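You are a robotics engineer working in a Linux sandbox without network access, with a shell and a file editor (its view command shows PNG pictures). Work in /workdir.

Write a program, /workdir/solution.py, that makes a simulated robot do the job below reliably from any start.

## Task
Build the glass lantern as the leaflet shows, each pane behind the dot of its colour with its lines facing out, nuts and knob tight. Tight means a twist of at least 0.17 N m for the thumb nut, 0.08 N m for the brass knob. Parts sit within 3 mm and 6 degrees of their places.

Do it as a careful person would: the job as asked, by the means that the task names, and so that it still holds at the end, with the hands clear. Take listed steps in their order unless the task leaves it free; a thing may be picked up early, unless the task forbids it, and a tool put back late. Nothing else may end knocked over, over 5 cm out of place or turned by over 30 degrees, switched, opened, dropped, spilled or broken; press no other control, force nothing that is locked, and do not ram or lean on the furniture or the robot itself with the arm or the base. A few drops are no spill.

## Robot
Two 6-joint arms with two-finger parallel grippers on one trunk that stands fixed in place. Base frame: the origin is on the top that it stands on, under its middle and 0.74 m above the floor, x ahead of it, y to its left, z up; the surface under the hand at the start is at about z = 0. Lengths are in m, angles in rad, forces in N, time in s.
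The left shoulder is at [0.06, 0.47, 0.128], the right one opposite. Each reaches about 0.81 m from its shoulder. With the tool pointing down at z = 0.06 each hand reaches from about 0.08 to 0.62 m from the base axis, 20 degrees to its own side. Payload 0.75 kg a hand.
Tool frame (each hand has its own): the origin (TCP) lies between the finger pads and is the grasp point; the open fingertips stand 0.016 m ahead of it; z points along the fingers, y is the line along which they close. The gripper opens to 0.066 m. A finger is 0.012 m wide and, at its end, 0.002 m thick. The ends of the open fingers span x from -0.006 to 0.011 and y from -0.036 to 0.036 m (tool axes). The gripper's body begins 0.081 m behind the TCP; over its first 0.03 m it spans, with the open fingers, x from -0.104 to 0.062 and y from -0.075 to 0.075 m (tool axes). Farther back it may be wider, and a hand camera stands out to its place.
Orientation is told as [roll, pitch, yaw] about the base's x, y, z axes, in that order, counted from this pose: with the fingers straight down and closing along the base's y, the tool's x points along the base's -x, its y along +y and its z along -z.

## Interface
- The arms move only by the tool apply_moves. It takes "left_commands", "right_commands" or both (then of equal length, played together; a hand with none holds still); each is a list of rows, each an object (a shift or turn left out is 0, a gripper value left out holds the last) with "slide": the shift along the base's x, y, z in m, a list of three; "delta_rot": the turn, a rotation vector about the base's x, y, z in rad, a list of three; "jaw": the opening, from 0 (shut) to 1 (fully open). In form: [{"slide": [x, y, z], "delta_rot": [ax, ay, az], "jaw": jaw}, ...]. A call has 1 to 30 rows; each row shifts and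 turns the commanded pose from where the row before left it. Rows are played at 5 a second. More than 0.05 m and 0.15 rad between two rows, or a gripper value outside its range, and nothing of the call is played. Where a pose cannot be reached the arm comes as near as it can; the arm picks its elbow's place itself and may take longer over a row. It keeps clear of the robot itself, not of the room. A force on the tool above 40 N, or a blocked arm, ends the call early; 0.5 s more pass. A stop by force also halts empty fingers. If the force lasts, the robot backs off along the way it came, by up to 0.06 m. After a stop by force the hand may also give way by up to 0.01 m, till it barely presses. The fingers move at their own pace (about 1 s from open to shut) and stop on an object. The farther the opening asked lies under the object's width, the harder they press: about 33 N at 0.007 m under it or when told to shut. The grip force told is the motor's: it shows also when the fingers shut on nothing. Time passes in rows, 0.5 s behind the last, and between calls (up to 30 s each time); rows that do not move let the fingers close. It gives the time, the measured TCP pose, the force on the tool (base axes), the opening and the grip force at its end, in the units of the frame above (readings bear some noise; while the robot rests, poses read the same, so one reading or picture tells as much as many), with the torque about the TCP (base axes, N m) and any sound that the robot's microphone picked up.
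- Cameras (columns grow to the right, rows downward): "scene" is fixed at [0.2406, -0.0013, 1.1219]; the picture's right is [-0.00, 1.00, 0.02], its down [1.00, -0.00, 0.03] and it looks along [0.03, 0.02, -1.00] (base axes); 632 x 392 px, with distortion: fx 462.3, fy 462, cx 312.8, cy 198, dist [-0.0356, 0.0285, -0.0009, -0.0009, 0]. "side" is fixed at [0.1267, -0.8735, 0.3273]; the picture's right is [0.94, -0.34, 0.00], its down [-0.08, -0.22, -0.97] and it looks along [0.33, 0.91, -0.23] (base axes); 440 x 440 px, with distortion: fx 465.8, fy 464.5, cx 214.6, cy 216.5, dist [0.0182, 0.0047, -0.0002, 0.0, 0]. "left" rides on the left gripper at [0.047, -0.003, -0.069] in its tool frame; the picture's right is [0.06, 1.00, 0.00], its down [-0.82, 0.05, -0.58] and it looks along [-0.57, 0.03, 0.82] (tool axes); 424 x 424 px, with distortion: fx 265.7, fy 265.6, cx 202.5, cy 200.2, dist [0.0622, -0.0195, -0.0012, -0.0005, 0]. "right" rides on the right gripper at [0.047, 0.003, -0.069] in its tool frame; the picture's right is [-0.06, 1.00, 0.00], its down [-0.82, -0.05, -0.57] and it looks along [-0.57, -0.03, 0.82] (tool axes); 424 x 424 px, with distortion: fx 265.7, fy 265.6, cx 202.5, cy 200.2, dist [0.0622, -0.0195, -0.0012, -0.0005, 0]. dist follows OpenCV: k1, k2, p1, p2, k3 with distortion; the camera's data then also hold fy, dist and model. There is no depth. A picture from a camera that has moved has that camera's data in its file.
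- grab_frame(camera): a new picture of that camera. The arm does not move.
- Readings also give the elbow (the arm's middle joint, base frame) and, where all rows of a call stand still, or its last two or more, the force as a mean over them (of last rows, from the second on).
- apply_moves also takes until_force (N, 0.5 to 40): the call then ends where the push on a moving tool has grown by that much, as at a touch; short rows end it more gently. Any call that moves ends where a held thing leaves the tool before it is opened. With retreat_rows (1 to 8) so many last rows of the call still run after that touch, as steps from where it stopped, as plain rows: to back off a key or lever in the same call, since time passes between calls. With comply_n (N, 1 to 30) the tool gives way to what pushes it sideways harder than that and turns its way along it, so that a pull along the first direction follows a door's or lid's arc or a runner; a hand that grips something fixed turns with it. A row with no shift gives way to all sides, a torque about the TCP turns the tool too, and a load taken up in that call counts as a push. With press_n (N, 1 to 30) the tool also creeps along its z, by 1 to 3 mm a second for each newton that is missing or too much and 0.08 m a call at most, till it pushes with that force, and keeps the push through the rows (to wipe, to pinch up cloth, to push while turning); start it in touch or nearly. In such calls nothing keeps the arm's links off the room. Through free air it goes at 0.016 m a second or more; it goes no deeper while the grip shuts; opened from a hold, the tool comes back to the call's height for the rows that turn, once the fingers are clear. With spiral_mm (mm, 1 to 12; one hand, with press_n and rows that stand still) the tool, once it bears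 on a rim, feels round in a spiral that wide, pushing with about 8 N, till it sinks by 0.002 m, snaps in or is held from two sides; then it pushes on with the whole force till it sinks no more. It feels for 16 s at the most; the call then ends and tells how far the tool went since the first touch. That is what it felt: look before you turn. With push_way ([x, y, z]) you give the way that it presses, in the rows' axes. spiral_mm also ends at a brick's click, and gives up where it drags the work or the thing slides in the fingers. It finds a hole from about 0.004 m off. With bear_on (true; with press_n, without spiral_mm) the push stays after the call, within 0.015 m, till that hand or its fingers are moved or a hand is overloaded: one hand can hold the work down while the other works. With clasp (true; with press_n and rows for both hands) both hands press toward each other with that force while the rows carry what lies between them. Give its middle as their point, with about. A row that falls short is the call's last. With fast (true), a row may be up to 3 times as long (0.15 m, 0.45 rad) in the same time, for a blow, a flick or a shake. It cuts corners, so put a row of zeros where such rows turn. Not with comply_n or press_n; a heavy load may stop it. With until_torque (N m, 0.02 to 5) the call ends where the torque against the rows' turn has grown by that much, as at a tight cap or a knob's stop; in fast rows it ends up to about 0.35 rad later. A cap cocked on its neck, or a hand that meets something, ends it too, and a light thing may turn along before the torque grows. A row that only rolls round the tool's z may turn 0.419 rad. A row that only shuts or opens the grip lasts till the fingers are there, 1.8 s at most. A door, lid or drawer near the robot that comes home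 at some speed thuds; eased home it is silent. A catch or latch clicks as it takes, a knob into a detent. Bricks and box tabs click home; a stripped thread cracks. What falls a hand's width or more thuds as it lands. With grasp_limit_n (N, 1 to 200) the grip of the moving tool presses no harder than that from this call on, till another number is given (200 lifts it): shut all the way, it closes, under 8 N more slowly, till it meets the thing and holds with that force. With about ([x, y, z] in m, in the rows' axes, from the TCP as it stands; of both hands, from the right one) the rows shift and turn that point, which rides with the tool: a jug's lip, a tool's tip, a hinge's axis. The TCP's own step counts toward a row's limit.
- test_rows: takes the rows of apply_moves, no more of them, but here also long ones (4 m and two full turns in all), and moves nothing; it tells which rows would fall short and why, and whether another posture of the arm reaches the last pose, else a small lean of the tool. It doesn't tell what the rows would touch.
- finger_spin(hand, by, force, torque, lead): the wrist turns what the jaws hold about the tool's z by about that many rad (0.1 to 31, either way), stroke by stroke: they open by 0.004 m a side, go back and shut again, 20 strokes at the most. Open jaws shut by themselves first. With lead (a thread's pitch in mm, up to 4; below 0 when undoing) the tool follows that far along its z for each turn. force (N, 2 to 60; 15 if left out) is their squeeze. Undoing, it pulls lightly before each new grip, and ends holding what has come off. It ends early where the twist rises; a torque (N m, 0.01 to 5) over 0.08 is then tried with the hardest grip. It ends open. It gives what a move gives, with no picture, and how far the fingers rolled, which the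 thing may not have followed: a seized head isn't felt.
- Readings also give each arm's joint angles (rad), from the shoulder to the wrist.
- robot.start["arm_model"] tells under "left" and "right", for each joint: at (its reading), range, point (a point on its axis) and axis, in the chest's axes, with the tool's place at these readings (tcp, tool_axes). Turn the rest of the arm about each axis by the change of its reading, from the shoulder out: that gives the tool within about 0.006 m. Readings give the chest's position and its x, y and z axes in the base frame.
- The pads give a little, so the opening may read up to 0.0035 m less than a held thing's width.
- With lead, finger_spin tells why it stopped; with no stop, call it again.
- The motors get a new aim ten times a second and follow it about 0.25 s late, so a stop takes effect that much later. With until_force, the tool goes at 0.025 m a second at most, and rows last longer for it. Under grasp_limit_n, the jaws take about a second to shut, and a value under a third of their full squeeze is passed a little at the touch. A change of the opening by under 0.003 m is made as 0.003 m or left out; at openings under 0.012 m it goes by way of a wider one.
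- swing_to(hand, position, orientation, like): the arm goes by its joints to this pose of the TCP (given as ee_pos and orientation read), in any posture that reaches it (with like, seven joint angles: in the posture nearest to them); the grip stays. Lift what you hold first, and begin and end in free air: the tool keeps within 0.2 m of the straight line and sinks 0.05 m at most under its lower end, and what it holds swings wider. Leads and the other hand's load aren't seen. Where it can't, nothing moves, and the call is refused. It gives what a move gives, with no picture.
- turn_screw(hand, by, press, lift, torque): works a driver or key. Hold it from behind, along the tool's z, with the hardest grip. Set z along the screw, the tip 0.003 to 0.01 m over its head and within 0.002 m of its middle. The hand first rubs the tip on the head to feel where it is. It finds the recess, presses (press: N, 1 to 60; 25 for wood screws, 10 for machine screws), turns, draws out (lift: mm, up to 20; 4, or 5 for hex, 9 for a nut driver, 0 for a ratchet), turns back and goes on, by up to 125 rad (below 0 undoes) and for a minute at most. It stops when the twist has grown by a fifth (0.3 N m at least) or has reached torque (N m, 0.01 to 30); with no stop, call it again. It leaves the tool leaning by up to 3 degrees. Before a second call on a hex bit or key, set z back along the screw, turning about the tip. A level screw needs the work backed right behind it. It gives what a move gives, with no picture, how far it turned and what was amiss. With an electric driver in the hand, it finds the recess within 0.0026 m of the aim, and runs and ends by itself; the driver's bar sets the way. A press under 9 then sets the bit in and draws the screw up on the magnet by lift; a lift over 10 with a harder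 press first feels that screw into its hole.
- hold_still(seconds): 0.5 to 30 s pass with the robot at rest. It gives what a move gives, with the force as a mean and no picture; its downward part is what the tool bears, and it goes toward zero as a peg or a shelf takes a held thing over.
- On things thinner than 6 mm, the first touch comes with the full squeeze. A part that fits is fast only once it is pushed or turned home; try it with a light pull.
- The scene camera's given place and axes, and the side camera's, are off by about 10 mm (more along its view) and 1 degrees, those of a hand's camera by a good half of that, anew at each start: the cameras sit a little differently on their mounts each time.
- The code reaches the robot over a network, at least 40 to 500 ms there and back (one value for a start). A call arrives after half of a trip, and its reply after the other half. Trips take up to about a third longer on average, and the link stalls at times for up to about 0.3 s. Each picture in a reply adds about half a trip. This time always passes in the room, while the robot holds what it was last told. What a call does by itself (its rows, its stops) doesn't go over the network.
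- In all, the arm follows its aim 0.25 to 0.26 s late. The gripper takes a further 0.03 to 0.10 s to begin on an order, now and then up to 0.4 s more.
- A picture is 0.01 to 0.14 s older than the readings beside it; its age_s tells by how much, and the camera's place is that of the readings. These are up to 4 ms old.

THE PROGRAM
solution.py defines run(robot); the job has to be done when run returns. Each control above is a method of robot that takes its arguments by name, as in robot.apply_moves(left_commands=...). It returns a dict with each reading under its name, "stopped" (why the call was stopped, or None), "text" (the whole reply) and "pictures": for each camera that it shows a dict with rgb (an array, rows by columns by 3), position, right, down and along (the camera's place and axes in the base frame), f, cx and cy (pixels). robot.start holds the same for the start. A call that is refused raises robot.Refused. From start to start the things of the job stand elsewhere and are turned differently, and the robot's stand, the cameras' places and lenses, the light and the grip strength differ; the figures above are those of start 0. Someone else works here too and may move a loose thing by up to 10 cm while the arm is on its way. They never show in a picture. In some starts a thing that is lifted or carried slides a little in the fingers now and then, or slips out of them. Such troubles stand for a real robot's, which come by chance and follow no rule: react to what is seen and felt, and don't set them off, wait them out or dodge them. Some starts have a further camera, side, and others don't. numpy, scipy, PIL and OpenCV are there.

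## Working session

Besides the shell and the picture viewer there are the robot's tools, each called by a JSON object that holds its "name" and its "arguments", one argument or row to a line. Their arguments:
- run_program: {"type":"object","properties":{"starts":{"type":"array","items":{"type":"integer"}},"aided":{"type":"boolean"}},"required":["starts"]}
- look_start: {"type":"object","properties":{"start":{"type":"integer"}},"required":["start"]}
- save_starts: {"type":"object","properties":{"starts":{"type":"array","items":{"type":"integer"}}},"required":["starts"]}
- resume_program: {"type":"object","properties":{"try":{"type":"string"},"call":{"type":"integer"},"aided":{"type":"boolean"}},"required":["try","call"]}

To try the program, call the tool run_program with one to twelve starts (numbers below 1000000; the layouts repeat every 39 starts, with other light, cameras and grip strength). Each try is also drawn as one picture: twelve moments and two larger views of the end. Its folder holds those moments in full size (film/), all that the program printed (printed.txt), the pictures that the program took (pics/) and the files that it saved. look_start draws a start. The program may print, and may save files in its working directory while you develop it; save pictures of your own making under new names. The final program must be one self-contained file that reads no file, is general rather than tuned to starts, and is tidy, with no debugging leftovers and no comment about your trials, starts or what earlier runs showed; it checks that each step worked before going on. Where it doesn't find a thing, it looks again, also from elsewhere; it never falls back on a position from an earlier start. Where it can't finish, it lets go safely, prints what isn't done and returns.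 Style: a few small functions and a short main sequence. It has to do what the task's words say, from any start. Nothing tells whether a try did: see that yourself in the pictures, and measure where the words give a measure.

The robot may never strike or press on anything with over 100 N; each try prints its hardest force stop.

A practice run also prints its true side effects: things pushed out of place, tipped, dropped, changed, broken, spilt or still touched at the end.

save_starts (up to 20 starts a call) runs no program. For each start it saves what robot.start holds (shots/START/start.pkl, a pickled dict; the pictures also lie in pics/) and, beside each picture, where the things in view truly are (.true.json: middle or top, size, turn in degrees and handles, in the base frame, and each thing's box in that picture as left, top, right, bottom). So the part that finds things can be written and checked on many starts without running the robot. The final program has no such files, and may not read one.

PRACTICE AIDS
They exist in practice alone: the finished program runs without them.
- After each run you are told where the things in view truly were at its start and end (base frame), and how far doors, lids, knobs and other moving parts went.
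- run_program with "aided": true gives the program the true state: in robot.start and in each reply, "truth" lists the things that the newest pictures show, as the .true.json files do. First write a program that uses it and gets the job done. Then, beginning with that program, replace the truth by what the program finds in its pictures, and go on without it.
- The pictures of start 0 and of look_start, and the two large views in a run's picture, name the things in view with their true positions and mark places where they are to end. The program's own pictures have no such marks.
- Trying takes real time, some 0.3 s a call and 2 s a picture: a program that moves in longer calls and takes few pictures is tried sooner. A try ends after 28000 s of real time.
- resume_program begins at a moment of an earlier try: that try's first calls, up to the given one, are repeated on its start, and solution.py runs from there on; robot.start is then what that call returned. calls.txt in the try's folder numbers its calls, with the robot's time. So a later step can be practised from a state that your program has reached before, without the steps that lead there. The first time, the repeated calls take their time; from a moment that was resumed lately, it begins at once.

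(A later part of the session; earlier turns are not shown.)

```bash
cd /workdir; cat src/c_vision.py src/d_shapes.py src/e_calibrate.py
```

```text
# ---------------------------------------------------------------- pictures

def camera_pose(picture):
    axes = np.array([picture["right"], picture["down"], picture["along"]]).T
    return pose(picture["position"], Rotation.from_matrix(axes).as_matrix())


def sample(image, uv):
    uv = uv.astype(np.float32)
    return cv2.remap(image, uv[..., 0], uv[..., 1], cv2.INTER_CUBIC, borderMode=cv2.BORDER_REPLICATE)


def grain_of(image, faint):
    """How clearly an edge runs through each pixel, as a vector at twice the angle of its normal."""
    smooth = np.log(cv2.GaussianBlur(image.clip(0), (0, 0), 0.7) + 40)
    gx, gy = (cv2.Sobel(smooth, cv2.CV_32F, *order) for order in ((1, 0), (0, 1)))
    xx, yy, xy = (cv2.transform(a * b, np.ones((1, 3))) for a, b in ((gx, gx), (gy, gy), (gx, gy)))
    return np.dstack([xx - yy, 2 * xy]) / (xx + yy + faint)[..., None]


def tint_of(rgb):
    """Red over green, green over blue, and brightness, as logarithms."""
    return np.log(rgb.clip(0) + 12) @ np.array([[1, 0, 0], [-1, 1, 1], [0, -1, 0]], np.float32)


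class View:
    """A picture with its lens, its camera's pose and, in the camera's frame, the fingers that hide some of it."""

    def __init__(self, picture):
        self.image = picture["rgb"].astype(np.float32)
        self.focal = np.array([picture["f"], picture.get("fy", picture["f"])])
        self.centre = np.array([picture["cx"], picture["cy"]])
        self.distortion = np.array(picture.get("dist", np.zeros(5)), float)
        self.pose = camera_pose(picture)
        self.blinds = []

    def project(self, points):
        p = carry(inv(self.pose), points)
        x, y = np.moveaxis(p[..., :2] / np.maximum(p[..., 2:], 1e-3), -1, 0).clip(-3, 3)
        k1, k2, p1, p2, k3 = self.distortion
        r = np.minimum(x * x + y * y, 2)
        bulge = 1 + r * (k1 + r * (k2 + r * k3))
        return self.centre + self.focal * np.stack([x * bulge + 2 * p1 * x * y + p2 * (r + 2 * x * x),
                                                    y * bulge + 2 * p2 * x * y + p1 * (r + 2 * y * y)], -1)

    def rays(self, uv):
        flat = cv2.undistortPoints(((uv - self.centre) / self.focal).reshape(-1, 1, 2), np.eye(3), self.distortion)
        return np.c_[flat.reshape(-1, 2), np.ones(len(flat))] @ self.pose[:3, :3].T

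    def grain(self):
        return cv2.GaussianBlur(grain_of(self.image, 0.1), (0, 0), 1.2)

    def unhidden(self):
        """A mask of the pixels that the blinds leave free."""
        height, width = self.image.shape[:2]
        uv = np.stack(np.meshgrid(np.arange(2.0, width, 4), np.arange(2.0, height, 4)), -1)
        free = self.shows(self.pose[:3, 3] + self.rays(uv)).reshape(uv.shape[:2]).astype(np.float32)
        return cv2.resize(cv2.erode(free, np.ones((3, 3))), (width, height))

    def frames(self, uv):
        return ((uv > 3) & (uv < np.array(self.image.shape[1::-1]) - 4)).all(-1)

    def shows(self, points, others=()):
        seen, local = self.frames(self.project(points)), carry(inv(self.pose), points)
        for solid in self.blinds:
            seen[seen] = ~solid.hides(local[seen], 0 * Z, 0.0015)
        for solid in others:
            seen[seen] = ~solid.hides(points[seen], self.pose[:3, 3], 0.0005)
        return seen


# An outline is an array with a row for each point on an edge: the point, the edge's direction, a direction
# across it, and whether the picture gets brighter (1) or darker (-1) that way, or may do either (0).

def circle(radius, height, count, change=0, at=np.zeros(3)):
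    angles = (np.arange(count) + 0.5) * 2 * np.pi / count
    out = heading(angles)
    return np.c_[at + radius * out + height * Z, heading(angles + np.pi / 2), out, np.full(count, change)]


def segment(a, b, across, count, change=0):
    a, b = np.array(a, float), np.array(b, float)
    share = (np.arange(count)[:, None] + 0.5) / count
    return np.c_[a + share * (b - a), np.tile(np.r_[(b - a) / norm(b - a), across, change], (count, 1))]


def flanks(profile, eye, count, change=0, at=np.zeros(3)):
    """The silhouette of a body of revolution."""
    lines, eye = [np.zeros((0, 10))], eye - at
    for (r0, z0), (r1, z1) in zip(profile, profile[1:]):
        cosine = (r0 + (r1 - r0) * (eye[2] - z0) / (z1 - z0 + 1e-9)) / (norm(eye[:2]) + 1e-9)
        for side in (1, -1) if abs(cosine) < 1 else ():
            out = heading(bearing(eye) + side * np.arccos(cosine))
            lines.append(segment(at + r0 * out + z0 * Z, at + r1 * out + z1 * Z, out, count, change))
    return np.vstack(lines)


def outline_in(view, shape, T, others=()):
    """What a view shows of a shape's outline at a pose: points, pixels, normals and brightness changes."""
    eye = carry(inv(T), view.pose[:3, 3])
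    outline = shape.outline(eye)
    for solid in () if shape.clear else shape.solids:
        outline = outline[~solid.hides(outline[:, :3], eye, -0.0002)]
    outline = outline[view.shows(carry(T, outline[:, :3]), others)]
    points = carry(T, outline[:, :3])
    uv = view.project(points)
    along, across = (view.project(points + 1e-4 * outline[:, i:i + 3] @ T[:3, :3].T) - uv for i in (3, 6))
    normal = along[:, ::-1] * [1, -1] / (norm(along, axis=1, keepdims=True) + 1e-12)
    return points, uv, normal * np.where((normal * across).sum(1) < 0, -1, 1)[:, None], outline[:, 9]


def nearest_edges(view, uv, normal, change, span):
    """For each pixel, how far along its normal the likeliest edge lies, and how clear that edge is."""
    steps = np.arange(-span - 1, span + 1.01, 0.5)
    line = uv[:, None] + steps[:, None] * normal[:, None]
    profile = sum(sample(view.image, line + side * normal[:, None, ::-1] * [1, -1]) for side in (-1, 0, 1)) / 3
    slope = profile[:, 2:] - profile[:, :-2]
    strength = norm(slope, axis=2) * (change[:, None] * slope.sum(2) >= 0)
    strength *= 100 / (profile[:, 1:-1].max(2).clip(0) + 40)
    before, peak, after, steps = strength[:, :-2], strength[:, 1:-1], strength[:, 2:], steps[2:-2]
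    score = np.minimum(peak, 25) * ((peak >= before) & (peak > after)) * np.exp(-(steps / span) ** 2)
    best = np.arange(len(uv)), score.argmax(1)
    bend = np.minimum(before[best] - 2 * peak[best] + after[best], -1e-6)
    clarity = np.clip((peak[best] - 3) / 12, 0, 1) * (score[best] > 0)
    return (steps[best[1]] + 0.25 * (before[best] - after[best]) / bend) * (clarity > 0), clarity


# A body is a list of parts or views that move as one, with the expected error along and about a frame's axes.
Body = collections.namedtuple("Body", "things frame freedom")


def edge_terms(view, part, bodies, others, span):
    """For each point seen of a part's outline: how the bodies' motions shift it, and the nearest edge."""
    points, uv, normal, change = outline_in(view, part.shape, part.pose, others)
    if not len(points):
        return np.zeros((0, 6 * len(bodies) + 2))
    pull = np.stack([((view.project(points + 1e-5 * axis) - uv) * normal).sum(1) / 1e-5 for axis in (X, Y, Z)], 1)
    slopes = [((part in things) - (view in things)) * slope @ frame[:3, :3]
              for things, frame, _ in bodies for slope in (pull, np.cross(points - frame[:3, 3], pull))]
    return np.column_stack(slopes + list(nearest_edges(view, uv, normal, change, span)))


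def adjust(views, parts, bodies, spans=(8, 5, 3, 2, 2), others=()):
    """Moves the bodies till the parts' outlines lie on the edges in the views.

    Gives for each part how well each of its points has met an edge, and the information matrix."""
    prior = np.diag(np.concatenate([body.freedom for body in bodies]) ** -2)
    bodies, x = list(bodies), np.zeros(len(prior))
    for span in spans:
        solids = {part: part.solids for part in parts} if len(parts) > 1 else {}
        screens = [[solid for other in solids if other is not part for solid in solids[other]] for part in parts]
        terms = [np.vstack([edge_terms(view, part, bodies, screen + list(others), span) for view in views])
                 for part, screen in zip(parts, screens)]
        rows = np.vstack(terms)
        J, offset, clarity, dx = rows[:, :-2], rows[:, -2], rows[:, -1], 0 * x
        for _ in range(4):
            weight = 2 * clarity / (1 + (3 * (offset - J @ dx) / span) ** 2) ** 2
            information = J.T @ (J * weight[:, None]) + prior
            dx = np.linalg.solve(information, J.T @ (weight * offset) - prior @ x)
        x += dx
        for index, (body, step) in enumerate(zip(bodies, dx.reshape(-1, 6))):
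            bodies[index] = body._replace(frame=body.frame @ motion(step))
            for thing in body.things:
                thing.pose = bodies[index].frame @ inv(body.frame) @ thing.pose
    return [(np.abs(rows[:, -2] - rows[:, :-2] @ dx) < 1) * np.sqrt(rows[:, -1]) for rows in terms], information


def share_of(hits):
    return hits.sum() / max(len(hits), 10)


def fit(views, part, T, freedom, frame=None, spans=(8, 5, 3, 2, 2), others=()):
    """The pose near T that fits a part to the views, the share of its outline found and the information matrix."""
    part = copy.copy(part)
    part.pose = T
    hits, information = adjust(views, [part], [Body([part], T if frame is None else frame, freedom)], spans, others)
    return part.pose, share_of(hits[0]), information


def scan(views, shape, T, reach, others=(), count=4):
    """The shifts of a pose, up to the reach along each axis, that put most of the outline on edges."""
    step = min(3 * norm(view.pose[:3, 3] - carry(T, shape.solids[0].middle)) / view.focal[0] for view in views)
    axes = [np.linspace(-r, r, 1 + 2 * min(int(r / step + 0.5), 16)) * (r > step / 2) for r in reach]
    shifts = np.stack(np.meshgrid(*axes, indexing="ij"), -1)
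    score = np.zeros(shifts.shape[:3])
    for view in views:
        points, _, normal, _ = outline_in(view, shape, T, others)
        for point, (nx, ny) in list(zip(points, normal))[::1 + len(points) // 150]:
            u, v = np.moveaxis(view.project(point + shifts).round().astype(int), -1, 0)
            grain = view.grain[v.clip(0, len(view.grain) - 1), u.clip(0, view.grain.shape[1] - 1)]
            score += grain @ [nx * nx - ny * ny, 2 * nx * ny]
    peaks = score == ndimage.maximum_filter(score, 3)
    return [pose(shift) @ T for shift in shifts[peaks][np.argsort(-score[peaks])[:count]]]


# ---------------------------------------------------------------- the parts

COLOURS = ["red", "orange", "yellow", "green", "blue", "purple"]
BASE_RADIUS, BASE_TOP, RAIL_TOP = 0.0954, 0.02, 0.0246
POST_HEIGHT, PANE_HEIGHT, RING_HEIGHT = 0.106, 0.1, 0.008
RING_RADIUS, RING_BORE, ROD_CIRCLE = 0.088, 0.03, 0.072
PANE_CIRCLE = ROD_CIRCLE * np.cos(SIXTH / 2)
RODS = [ROD_CIRCLE * heading((k + 0.5) * SIXTH) for k in range(6)]
ROD_TOPS = [0.131, 0.143] * 3


class Shape:
    def __init__(self, outline, *solids, clear=False):
        self.outline, self.solids, self.clear = outline, solids, clear


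def rim(radius, near, far, eye, count, change=0):
    """A circle that lies at one height on the eye's side, and at another beyond."""
    line = circle(radius, far, count, change)
    line[line[:, 6:9] @ eye > radius, 2] = near
    return line


def base_outline(eye):
    lines = [rim(BASE_RADIUS, 0.0017, BASE_TOP - 0.0033, eye, 90, 1)]
    for k in range(6):
        out, along = heading(k * SIXTH), heading(k * SIXTH + np.pi / 2)
        lines.append(circle(0.0096, BASE_TOP + 0.0003, 14, -1, 0.08 * out))
        for side in (1, -1):
            middle = (PANE_CIRCLE + side * 0.002) * out + RAIL_TOP * Z
            lines.append(segment(middle - 0.026 * along, middle + 0.026 * along, side * out, 8, -1))
    return np.vstack(lines)


def rods_outline(eye):
    lines = [base_outline(eye)]
    for rod, top in zip(RODS, ROD_TOPS):
        lines += [flanks([(0.003, 0.03), (0.003, 0.122)], eye, 8, at=rod), circle(0.0021, top, 6, at=rod),
                  flanks([(0.003, 0.126), (0.003, top - 0.001)], eye, int((top - 0.124) / 0.002), at=rod)]
    return np.vstack(lines)


def post_outline(eye):
    """The grooves open a sixth of a turn to either side of the post's x axis."""
    skin = np.vstack([circle(0.012, POST_HEIGHT, 40), circle(0.012, 0, 24),
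                      flanks([(0.012, 0), (0.012, POST_HEIGHT)], eye, 20)])
    lines, top = [circle(0.0034, POST_HEIGHT, 14, 1)], POST_HEIGHT * Z
    for angle in (SIXTH, -SIXTH):
        out, along = heading(angle), heading(angle + np.pi / 2)
        skin = skin[skin[:, 6:9] @ out < 0.95]
        lines.append(segment(0.006 * out - 0.003 * along + top, 0.006 * out + 0.003 * along + top, out, 6))
        for wall in (0.0035 * along, -0.0035 * along):
            lines.append(segment(0.0067 * out + wall + top, 0.011 * out + wall + top, -wall / norm(wall), 6))
            lines.append(segment(0.0115 * out + wall, 0.0115 * out + wall + top, -wall / norm(wall), 6))
    return np.vstack(lines + [skin])


def pane_outline(eye):
    """The lined face looks along the pane's y axis."""
    lines, top = [], PANE_HEIGHT * Z
    for side in (1, -1):
        face, end = side * 0.003 * Y, side * 0.029 * X
        for level in (0 * Z, top):
            lines.append(segment(level + face - 0.028 * X, level + face + 0.028 * X, side * Y, 16))
            lines.append(segment(level + end - 0.002 * Y, level + end + 0.002 * Y, side * X, 4))
        lines += [segment(end + edge, end + edge + top, side * X, 12) for edge in (face, -face)]
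    return np.vstack(lines)


def ring_outline(eye):
    lines = [rim(RING_RADIUS, 0.0006, RING_HEIGHT - 0.0006, eye, 160), rim(RING_BORE, RING_HEIGHT, 0, eye, 60)]
    return np.vstack(lines + [circle(0.0036, RING_HEIGHT, 16, 1, rod) for rod in RODS])


def cup_outline(eye):
    foot = circle(0.0242, 0, 36)
    return np.vstack([foot[foot[:, 6:9] @ eye > 0.025], circle(0.025, 0.032, 36), circle(0.0219, 0.032, 36),
                      circle(0.022, 0.0055, 36), flanks([(0.0242, 0), (0.025, 0.032)], eye, 8)])


def turned_shape(profiles, circles):
    """A shape from convex (radius, height) profiles and its sharp rims as (radius, height)."""
    rims = [circle(r, z, 12 + int(r * 900)) for r, z in circles]
    return Shape(lambda eye: np.vstack(rims + [flanks(profile, eye, 8) for profile in profiles]),
                 *[lathe(profile, sides=16) for profile in profiles])


SHAPES = {
    "base": Shape(base_outline, lathe([(BASE_RADIUS, 0), (BASE_RADIUS, BASE_TOP - 0.0033)], sides=24),
                  *[lathe([(0.003, BASE_TOP), (0.003, top)], rod, 6) for rod, top in zip(RODS, ROD_TOPS)]),
    "cup": Shape(cup_outline, lathe([(0.0242, 0), (0.025, 0.032)], sides=16), clear=True),
    "candle": turned_shape([[(0.02, 0), (0.02, 0.0485)]], [(0.02, 0), (0.02, 0.0485)]),
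    "post": Shape(post_outline, lathe([(0.012, 0), (0.012, POST_HEIGHT)])),
    "pane": Shape(pane_outline, box((-0.029, 0.029), (-0.003, 0.003), (0, PANE_HEIGHT))),
    "ring": Shape(ring_outline, lathe([(RING_RADIUS, 0), (RING_RADIUS, RING_HEIGHT)], sides=36), clear=True),
    "nut": turned_shape([[(0.0125, 0), (0.0125, 0.012)]], [(0.0125, 0), (0.0125, 0.012), (0.003, 0.012)]),
    "cap": turned_shape([[(0.034, 0.006), (0.034, 0.0075)], [(0.0213, 0), (0.0213, 0.0267)],
                         [(0.026, 0.0267), (0.003, 0.0376)], [(0.003, 0.0376), (0.003, 0.0445)]],
                        [(0.034, 0.0075), (0.026, 0.0267)]),
    "knob": turned_shape([[(0.0085, 0), (0.0085, 0.0105)], [(0.0125, 0.0105), (0.0125, 0.023), (0.001, 0.0295)]],
                         [(0.0085, 0), (0.0125, 0.0105), (0.0125, 0.023)]),
}


class Part:
    def __init__(self, kind, T, colour=None):
        self.kind, self.shape, self.pose, self.colour = kind, SHAPES[kind], T, colour
        self.seated, self.seat, self.home = kind == "base", None, None

    @property
    def radius(self):
        return norm(self.shape.solids[0].points[:, :2], axis=1).max()

    @property
    def solids(self):
        return [solid.at(self.pose) for solid in self.shape.solids]


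def solids_of(parts):
    return [solid for part in parts for solid in part.solids]


# ---------------------------------------------------------------- looking and calibrating

Sighting = collections.namedtuple("Sighting", "view seen weight place")


def hand_view(arm, picture):
    """The view of a hand's camera, at its true pose."""
    view = View(picture)
    view.told, view.reading = view.pose, arm.reading
    arm.q = arm.joints(view.told @ inv(arm.bracket))
    arm.carry_along()
    view.pose = arm.tcp @ arm.mount
    view.blinds = fingers(inv(arm.mount), arm.opening)
    return view


def snap(arm):
    return hand_view(arm, arm.robot.grab_frame(camera=arm.side)["pictures"][arm.side])


def viewpoint(arm, target, azimuth, lean, distance, ahead=0.35):
    """A tool pose whose camera sees the target at an angle ahead of the way that the fingers point."""
    axes = tool_axes(azimuth, lean)
    eye = target - distance * axes @ [-np.sin(ahead), 0, np.cos(ahead)]
    return arm.within_reach(pose(eye - axes @ arm.mount[:3, 3], axes), target)


def match_readings(arm):
    """Finds the camera's bracket and the steady shift between the readings and the places told with pictures."""
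    views = [sighting.view for sighting in arm.sightings]
    terms = np.vstack([np.c_[view.reading[:3, :3], np.eye(3)] for view in views] + [0.1 * np.eye(6)[3:]])
    sums = np.concatenate([(view.told - view.reading)[:3, 3] for view in views] + [np.zeros(3)])
    place, arm.shift = np.linalg.lstsq(terms, sums, rcond=None)[0].reshape(2, 3)
    axes = Rotation.from_matrix([(inv(view.reading) @ view.told)[:3, :3] for view in views]).mean()
    arm.bracket = pose(place, axes.as_matrix())


def calibrate(arms, places):
    """Solves for the joint offsets, the cameras' mounts and the places where the base has stood."""
    starts = [upright(T[:3, 3] * [1, 1, 0], bearing(T[:3, 0])) for T in places]
    spread = np.r_[np.tile([0.03] * 6 + [0.005] * 3 + [0.01] * 3, 2), np.tile([0.05, 0.05, 0.2], len(places))]
    joints = [[arm.joints(sighting.view.told @ inv(arm.bracket)) for sighting in arm.sightings] for arm in arms]

    def unpack(x):
        return x[:24].reshape(2, 2, 6), [T @ upright([a, b, 0], c) for T, (a, b, c) in zip(starts, x[24:].reshape(-1, 3))]

    def misfit(x):
        errors, poses = unpack(x)
        return np.concatenate([x / spread] + [
            weight @ six_of(inv(arm.forward(q + offsets) @ arm.bracket @ motion(shift) @ seen) @ poses[place])
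            for arm, (offsets, shift), angles in zip(arms, errors, joints)
            for q, (_, seen, weight, place) in zip(angles, arm.sightings)])

    errors, places[:] = unpack(least_squares(misfit, 0 * spread, x_scale=spread, loss="soft_l1", f_scale=2).x)
    for arm, (offsets, shift) in zip(arms, errors):
        arm.offsets, arm.mount = offsets, arm.bracket @ motion(shift)


def record_sighting(arm, view, T, information, place):
    floor = np.diag([2e-4] * 3 + [5e-4] * 3) ** 2
    weight = np.linalg.cholesky(inv(inv(information) + floor)).T
    arm.sightings.append(Sighting(view, inv(view.pose) @ T, weight, place))
    match_readings(arm)
```

```bash
cd /workdir; cat src/f_bench.py src/g_find.py
```

```text
# ---------------------------------------------------------------- the bench

CELL = 0.002
CELLS = np.dstack(np.meshgrid(np.arange(-0.03, 0.82, CELL), np.arange(-0.64, 0.64, CELL), [0.0], indexing="ij"))
LOW_THINGS = Solid([(x, y, z) for x in (-0.1, 0.9) for y in (-0.9, 0.9) for z in (0, 0.05)])


class Bench:
    """The arms, and all that is known to stand on the table."""

    def __init__(self, robot):
        self.arms = [Arm(robot, "left"), Arm(robot, "right")]
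        self.base = Part("base", pose())
        self.parts, self.places, self.dots = [], [], []
        self.stands = [lathe([(0.046, 0), (0.046, 0.05)]), lathe([(0.022, 0), (0.022, 0.6)])]
        self.stands += [lathe([(0.1, 0), (0.1, 0.07), (0.08, 0.1)], arm.shoulder * [1, 1, 0]) for arm in self.arms]
        self.walls = []
        self.clutter = np.ones(CELLS.shape[:2])
        self.surveys = 0
        self.builder = self.watcher = None
        self.mismatch = pose()

    @property
    def fixtures(self):
        return self.stands + self.walls

    def obstacles(self, *without):
        return self.fixtures + solids_of(part for part in self.parts if part not in without)

    def other(self, arm):
        return self.arms[arm is self.arms[0]]

    def nearer_arm(self, T):
        return min(self.arms, key=lambda arm: arm.span(T[:3, 3]))

    def loose(self, kind):
        return [part for part in self.parts if part.kind == kind and not part.seated]

    def seated(self, kind):
        return [part for part in self.parts if part.kind == kind and part.seated]

    @property
    def built(self):
        return [part for part in self.parts if part.seated]

    def from_clutter(self, points):
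        """How far points on the table are from the holders and from things that are no part of the job."""
        cells = np.moveaxis((points - CELLS[0, 0])[..., :2] / CELL, -1, 0)
        return ndimage.map_coordinates(self.clutter, cells, order=1, mode="nearest")

    def room(self, points, *without):
        """How far points on the table are from anything at all."""
        distances = [solid.distance(points + Z * 0.007) for solid in self.obstacles(*without)]
        return np.min(distances + [self.from_clutter(points)], axis=0)

    def shift_lantern(self, change):
        for part in self.built:
            part.pose = change @ part.pose


def load_of(arm, T, opening):
    """The hand and what it holds, at a pose, with room for that to slide down in the fingers."""
    held = [solid.at(lifted(T @ arm.grip, -slide)) for solid in arm.held.shape.solids for slide in (0, 0.012)] if arm.held else []
    return hand(T, opening) + held


def park_pose(arm):
    return pose(arm.shoulder * [1, 1.17, 0] + [0.19, 0, 0.28], tool_axes(0.0))


def route(bench, arm, goal):
    """Corners of a way to the goal that rises, crosses over everything and comes down."""
    other, start, ways = bench.other(arm), arm.tcp, []
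    obstacles = bench.obstacles(arm.held) + [LOW_THINGS] + hand(other.tcp, other.opening)
    homeward = (park_pose(arm) - (start + goal) / 2)[:3, 3] * [1, 1, 0]
    for detour, height in itertools.product((0 * X, homeward / 4, homeward / 2, 0.1 * X), (0.1, 0.15, 0.19, 0.23, 0.27, 0.31)):
        corners = [arm.within_reach(lifted(T, max(0, height - T[2, 3]))) for T in (start, goal)]
        if detour.any():
            line = arm.line(*corners)
            corners.insert(1, arm.within_reach(pose(detour) @ line[len(line) // 2]))
        path = [T for pair in zip(corners, corners[1:]) for T in arm.line(*pair)]
        room = 0.03
        for T in path:
            room = gap(load_of(arm, T, OPEN), obstacles, room) if arm.reaches(T) else -1
            if room < 0:
                break
        ways.append((room, corners))
        if room > 0.022:
            break
    room, corners = max(ways, key=lambda way: round(way[0] / 0.003))
    if room < 0:
        raise Trouble("no free way for the %s arm" % arm.side)
    return corners + [goal] * int(corners[-1][2, 3] > goal[2, 3] + 0.001)


def park(bench, arm):
    if apart(arm.tcp, park_pose(arm)) > 0.05:
        arm.go(*route(bench, arm, park_pose(arm)), opening=None if arm.held else OPEN)


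def travel(bench, arm, goal, **options):
    bench.watcher = None
    park(bench, bench.other(arm))
    arm.go(*route(bench, arm, goal), **options)


def first_free(bench, arm, poses, others=()):
    """The first of some poses that the open hand can take with room to spare."""
    obstacles = bench.obstacles() + [LOW_THINGS] + list(others)
    for T in poses:
        if arm.reaches(T) and (arm.wrist(T) + arm.shoulder)[0] > 0.03 and gap(hand(T, OPEN), obstacles) > 0.025:
            return T
    raise Trouble("the %s hand has no room to look from" % arm.side)


# ---------------------------------------------------------------- finding things

Look = collections.namedtuple("Look", "count levels top radius tint share")
LOOKS = {
    "base": Look(1, [0], 0.017, BASE_RADIUS, (-0.12, -0.2, -0.8), 0.6),
    "ring": Look(1, [0.016], RING_HEIGHT, RING_RADIUS, (0.15, -0.05, -0.8), 0.4),
    "post": Look(6, [0.014], POST_HEIGHT, 0.012, (0.19, -0.03, -1.15), 0.62),
    "pane": Look(6, [0.012], PANE_HEIGHT, 0.003, None, 0.47),
    "cap": Look(1, [0], 0.0075, 0.034, (0.55, 0.3, -0.6), 0.55),
    "candle": Look(1, [0], 0.0485, 0.02, (-0.13, -0.19, 0.2), 0.5),
    "cup": Look(1, [0], 0.032, 0.0235, (-0.06, -0.09, -0.14), 0.33),
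    "nut": Look(3, [0, 0.014], 0.012, 0.0125, (0.05, 0.4, -0.15), 0.55),
    "knob": Look(1, [0], 0.02, 0.0125, (0.09, 0.45, -0.35), 0.55),
}
HUES = {"red": -0.1, "orange": 0.95, "yellow": 1.55, "green": 2.2, "blue": -2.05, "purple": -1.2}
LEAFLET = (0.19, 0.42, 0.21)


def wood_tint(view):
    """The tint of the table top in a view: that of the brighter half of what it shows at table level."""
    cells = CELLS[20:260:4, 20:-20:4].reshape(-1, 3)
    uv = view.project(cells[view.shows(cells)])
    if len(uv) < 20:
        uv = np.argwhere(view.unhidden[::8, ::8] > 0.9)[:, ::-1] * 8
    tints = tint_of(sample(view.image, uv[None])[0])
    return np.median(tints[tints[:, 2] >= np.median(tints[:, 2])], axis=0)


class Survey:
    """Views from above, laid over each other on level planes: what is at a plane's height comes out sharp."""

    def __init__(self, views):
        self.views, self.layers = views, {}
        for view in views:
            view.wood = wood_tint(view)

    def from_above(self, height):
        """For each view: its picture on the plane, and how well it sees each cell."""
        cells = cv2.resize(CELLS, None, fx=0.2, fy=0.2, interpolation=cv2.INTER_AREA) + height * Z
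        for view in self.views:
            ray = view.pose[:3, 3] - cells
            weight = 0.09 * ray[..., 2] ** 4 / norm(ray, axis=2) ** 6
            maps = cv2.resize(np.dstack([view.project(cells), weight]).astype(np.float32), CELLS.shape[1::-1])
            yield view, sample(view.image, maps), maps[..., 2] * sample(view.unhidden, maps).clip(0, 1)

    def layer(self, height):
        """The mean grain and the mean tint, against the wood's, on a plane."""
        if height not in self.layers:
            total, weights = 0, 0.02
            for view, image, weight in self.from_above(height):
                total = total + np.dstack([grain_of(image, 0.3), tint_of(image) - view.wood]) * weight[..., None]
                weights = weights + weight
            self.layers[height] = np.split(total / weights[..., None], [2], axis=2)
        return self.layers[height]

    def covered(self):
        """The cells where the views agree that something other than the bare table is seen."""
        odd, weights = 0, 0.002
        for view, image, weight in self.from_above(0.004):
            red, green, bright = np.moveaxis(cv2.GaussianBlur(tint_of(image) - view.wood, (0, 0), 1), -1, 0)
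            odd = odd + weight * ((abs(red - 0.25 * green) > 0.06) | (abs(green - 0.1) > 0.27) | (bright < -0.8))
            weights = weights + weight
        return odd > 0.6 * weights

    def nearest(self, point, count):
        """The views that show a point best."""
        views = [view for view in self.views if view.shows(point[None])[0] and norm(view.pose[:3, 3] - point) < 0.65]
        return sorted(views, key=lambda view: norm((view.pose[:3, 3] - point) * [1.5, 1.5, 1]))[:count]

    def tints(self, points):
        """The tints of some neighbouring points in each of the nearest views."""
        views = [view for view in self.nearest(points.mean(0), 9) if view.shows(points).all()][:5]
        return np.array([tint_of(sample(view.image, view.project(points)[None])[0]) - view.wood for view in views]
                        or [0 * points])


def votes(grain, outline, yaws=(0,)):
    """For each cell, how much of a level outline lies on edges when its origin is there, and at which yaw."""
    size, maps = int(norm(outline[:, :2], axis=1).max() / CELL) + 2, []
    for yaw in yaws:
        kernels = np.zeros((2, 2 * size + 1, 2 * size + 1), np.float32)
        points, normals = (outline[:, i:i + 3] @ rot(Z * yaw).T for i in (0, 6))
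        for (x, y, _), (nx, ny, _) in zip((points / CELL).round().astype(int) + size, normals):
            kernels[:, x, y] += np.array([ny * ny - nx * nx, 2 * nx * ny]) / len(outline)
        maps.append(sum(cv2.filter2D(grain[..., i].copy(), -1, kernels[i], borderType=cv2.BORDER_CONSTANT) for i in (0, 1)))
    return np.max(maps, axis=0), np.array(yaws)[np.argmax(maps, axis=0)]


def disc_mean(image, radius):
    disc = cv2.getStructuringElement(cv2.MORPH_ELLIPSE, (2 * int(radius / CELL) + 1,) * 2).astype(np.float32)
    return cv2.filter2D(image, -1, disc / disc.sum())


def peaks(score, count):
    spots = np.argwhere(score == ndimage.maximum_filter(score, 17))
    return [tuple(spot) for spot in spots[np.argsort(-score[tuple(spots.T)])[:count]]]


def proposals(survey, kind, count):
    """Likely poses of a kind of part, the likeliest first, each with its score."""
    look, found = LOOKS[kind], []
    for level in look.levels:
        grain, tint = survey.layer(level + look.top)
        if kind == "pane":
            top = np.vstack([segment(side * Y - 0.028 * X, side * Y + 0.028 * X, Y, 28) for side in (0.003, -0.003)])
            score, yaw = votes(grain, top, np.arange(0, np.pi, np.pi / 30))
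            score += 0.4 * norm(disc_mean(tint, 0.002)[..., :2], axis=2).clip(0, 0.7)
        else:
            score, yaw = votes(grain, circle(look.radius, 0, 120))
            score -= norm((disc_mean(tint, 0.8 * look.radius) - look.tint) * [1, 0.7, 0.4], axis=2)
        found += [(score[spot], upright(CELLS[spot] + level * Z, yaw[spot])) for spot in peaks(score, count)]
    return sorted(found, key=lambda pair: -pair[0])[:count]


def has_hole(survey, T, top):
    """Whether the middle of a brass part's top is much darker than the rest of it."""
    spots = np.vstack([circle(r, top, 8)[:, :3] for r in (0.0007, 0.002, 0.0035, 0.007)])
    brightness = survey.tints(carry(T, spots))[..., 2]
    return np.median(np.median(brightness[:, 24:], axis=1) - brightness[:, :24].min(1)) > 0.55


def is_clear(survey, T, top):
    """Whether the wood's own colour shows through a part."""
    red, _, bright = np.median(survey.tints(carry(T, circle(0.014, top, 12)[:, :3])), axis=(0, 1))
    return -0.2 < red < 0.06 and bright > -0.6


def examine(survey, kind, T):
    """Fits a part to the nearest views; gives its pose and the share of its outline that they show."""
    look, part, turns = LOOKS[kind], Part(kind, T), HANDLING[kind].turns
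    views = survey.nearest(carry(T, look.top * Z), 4)
    if not views:
        return T, 0
    yaws = {"post": np.arange(12) * np.pi / 6, "ring": np.arange(20) * SIXTH / 20}.get(kind, [0])
    freedom = [0.003, 0.003, 0.002, FIXED, FIXED, 0.2 if turns else FIXED]
    T = max((fit(views, part, T @ upright(0 * Z, yaw), freedom, spans=(4, 3, 2)) for yaw in yaws), key=lambda x: x[1])[0]
    if kind in ("nut", "knob") and has_hole(survey, T, look.top) != (kind == "nut"):
        return T, 0
    if kind == "cup" and not is_clear(survey, T, look.top):
        return T, 0
    return T, np.mean([fit([view], part, T, [0.0015] * 3 + [FIXED] * 3, spans=(3, 2, 2))[1] for view in views])


def find_parts(bench, survey, kind, count):
    """Up to so many parts of a kind that stand where nothing else is known to be."""
    look, found = LOOKS[kind], []
    for score, T in proposals(survey, kind, 3 * look.count + 6):
        top = carry(T, look.top * Z)
        if score > -0.05 and all(solid.distance(top) > 0.004 for solid in bench.obstacles()):
            if apart(T, bench.base.pose) > BASE_RADIUS:
                T, share = examine(survey, kind, T)
                found += [(share + score / 2, T)] if share > look.share else []
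    parts = []
    for _, T in sorted(found, key=lambda pair: -pair[0]):
        if all(apart(T, part.pose) > 0.02 for part in parts):
            parts.append(Part(kind, T))
    return parts[:count]


def name_colours(tints, names):
    """Gives each of the tints another of the names, by its hue."""
    misfit = [[abs(wrap(bearing(tint) - HUES[name])) ** 2 for name in names] for tint in tints]
    return [names[index] for index in linear_sum_assignment(misfit)[1]]


def read_panes(survey, panes, names):
    tops = segment([-0.02, 0, PANE_HEIGHT], [0.02, 0, PANE_HEIGHT], Y, 9)[:, :3]
    tints = [np.median(survey.tints(carry(pane.pose, tops)), axis=(0, 1)) for pane in panes]
    for pane, colour in zip(panes, name_colours(tints, names)):
        pane.colour = colour


def lines_on(view, T):
    """How clearly thin upright lines show near the top of the face that looks along a pane's y axis."""
    face = np.arange(-0.023, 0.0231, 0.0005)[:, None, None] * X + 0.003 * Y + np.arange(0.076, 0.092, 0.002)[:, None] * Z
    profile = np.log(sample(view.image, view.project(carry(T, face))).clip(0) + 20).mean((1, 2))
    return np.sort(np.abs(profile - ndimage.median_filter(profile, 17, mode="nearest")))[-8:].mean()


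def read_dots(survey, base):
    spot = circle(0.003, BASE_TOP, 6)[:, :3]
    tints = [np.median(survey.tints(carry(base.pose, spot + 0.08 * heading(k * SIXTH))), axis=(0, 1)) for k in range(6)]
    return name_colours(tints, COLOURS)


def rod_lengths(survey, base):
    """For each rod, how clearly it goes on above the height of the short ones."""
    scores = np.zeros(6)
    for view, k in itertools.product(survey.views, range(6)):
        stretch = Shape(lambda eye: flanks([(0.003, 0.134), (0.003, 0.141)], eye, 4, at=RODS[k]))
        _, uv, normal, _ = outline_in(view, stretch, base.pose)
        for (u, v), (nx, ny) in zip(uv.round().astype(int), normal):
            scores[k] += view.grain[v, u] @ [nx * nx - ny * ny, 2 * nx * ny]
    return scores


def landmarks(bench, *without):
    """The parts by whose edges the lantern is told, and the solids of all the others."""
    marks = [part for part in bench.built if part.kind in ("base", "post", "ring", "cap") and part not in without]
    return marks, solids_of(part for part in bench.parts if part not in marks + list(without))


def find_lantern(bench, survey):
    """Finds anew where the base stands with all that is built on it."""
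    yaw, trials = bearing(bench.base.pose[:3, 0]), []
    spots = [bench.base.pose] + [T for _, T in proposals(survey, "base", 4)]
    for turn, spot in itertools.product(np.array([0, 1, -1, 2, -2, 3]) * SIXTH / 7, spots):
        bench.shift_lantern(upright(spot[:3, 3], yaw + turn) @ inv(bench.base.pose))
        views, (marks, others) = survey.nearest(carry(spot, 0.05 * Z), 5), landmarks(bench)
        if views:
            body = Body(bench.built, bench.base.pose, [0.01, 0.01, 0.001, FIXED, FIXED, 0.1])
            hits, _ = adjust(views, marks, [body], (8, 5, 3, 3), others)
            trials.append((share_of(np.concatenate(hits)), bench.base.pose))
            if trials[-1][0] > 0.6:
                break
    bench.shift_lantern(max(trials, key=lambda trial: trial[0])[1] @ inv(bench.base.pose))


def find_wall(survey):
    """The wall behind the table: the last long straight edge across it."""
    edge = np.vstack([segment(0.25 * side * Y, 0.52 * side * Y, X, 100) for side in (1, -1)])
    score, yaw = (values[:, len(CELLS[0]) // 2] for values in votes(survey.layer(0)[0], edge, np.arange(-4, 5) * 0.007))
    row = np.argmax(score * (CELLS[:, 0, 0] > 0.62))
    return box((0, 0.1), (-1, 1), (0, 0.7)).at(upright(CELLS[row, 0, 0] * X, yaw[row]))


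def find_leaflet(survey):
    """The leaflet's stand, a tent whose foot is a rectangle of white card."""
    depth, width, height = LEAFLET
    grain, tint = survey.layer(0)
    foot = np.vstack([segment(-width / 2 * Y, width / 2 * Y, X, 200)] + [
        segment(side * Y, side * Y + depth * X, Y, 80) for side in (width / 2, -width / 2)])
    score, yaw = votes(grain, foot, np.arange(-0.3, 0.301, 0.015))
    card = cv2.boxFilter((tint[..., 1] < -0.15) * (tint[..., 2] > -0.6) * 1.0, -1, (int(width / CELL), 40), anchor=(-1, 0))
    spot = peaks(score + 0.5 * card, 1)[0]
    tent = Solid([(x, y, z) for x, z in ((0, 0), (depth, 0), (0.65 * depth, height)) for y in (-width / 2, width / 2)])
    return tent.at(upright(CELLS[spot], yaw[spot]))


def find_clutter(bench, survey):
    """For each cell, the distance to whatever else covers the table: holders, and things that are no part of the job."""
    mask = survey.covered()
    for solid in bench.fixtures + solids_of(part for part in bench.parts if part.pose[2, 3] < 0.006):
        mask[mask] = solid.distance(CELLS[mask] + solid.points[:, 2].min() * Z + 0.001 * Z) > 0.01
    return CELL * ndimage.distance_transform_edt(~ndimage.binary_opening(mask, np.ones((7, 7))))


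def survey_poses(arm, round_):
    """Where a hand goes to look over its half of the table; each round looks from somewhat other places."""
    inward = -np.sign(arm.shoulder[1])
    fan = np.array([76, 50, 24, -2]) - 9 * (round_ % 2)
    stations = [(0.42, 0.29, 0, a) for a in fan] + [(0.2, 0.29, 0, a) for a in fan[::-1]] + [(0.47, 0.29, 2.5, a) for a in fan]
    stations += [(0.23, 0.22, 2.7, a) for a in fan[::-1]]
    swing = -0.35 * (round_ % 3)
    return [arm.within_reach(pose(arm.shoulder * [1, 1, 0] + radius * heading(inward * np.radians(angle)) + height * Z,
                                  tool_axes(inward * (np.radians(angle) + turn + swing))))
            for radius, height, turn, angle in stations]


def take_stock(bench):
    """Looks over the whole table, and finds anew every part that is not yet in its place."""
    views = []
    for arm in bench.arms:
        for T in survey_poses(arm, bench.surveys):
            if arm.reaches(T) and gap(hand(T, OPEN), bench.fixtures) > 0.02:
                travel(bench, arm, T, opening=OPEN)
                views.append(snap(arm))
    bench.surveys += 1
    read_table(bench, Survey(views))


def read_table(bench, survey):
    bench.walls = [find_wall(survey), find_leaflet(survey)]
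    bench.parts = bench.built
    find_lantern(bench, survey)
    for kind, look in LOOKS.items():
        if len(bench.seated(kind)) < look.count:
            bench.parts += find_parts(bench, survey, kind, look.count - len(bench.seated(kind)))
    if bench.loose("pane"):
        taken = [pane.colour for pane in bench.seated("pane")]
        read_panes(survey, bench.loose("pane"), [colour for colour in COLOURS if colour not in taken])
    bench.clutter = find_clutter(bench, survey)
```

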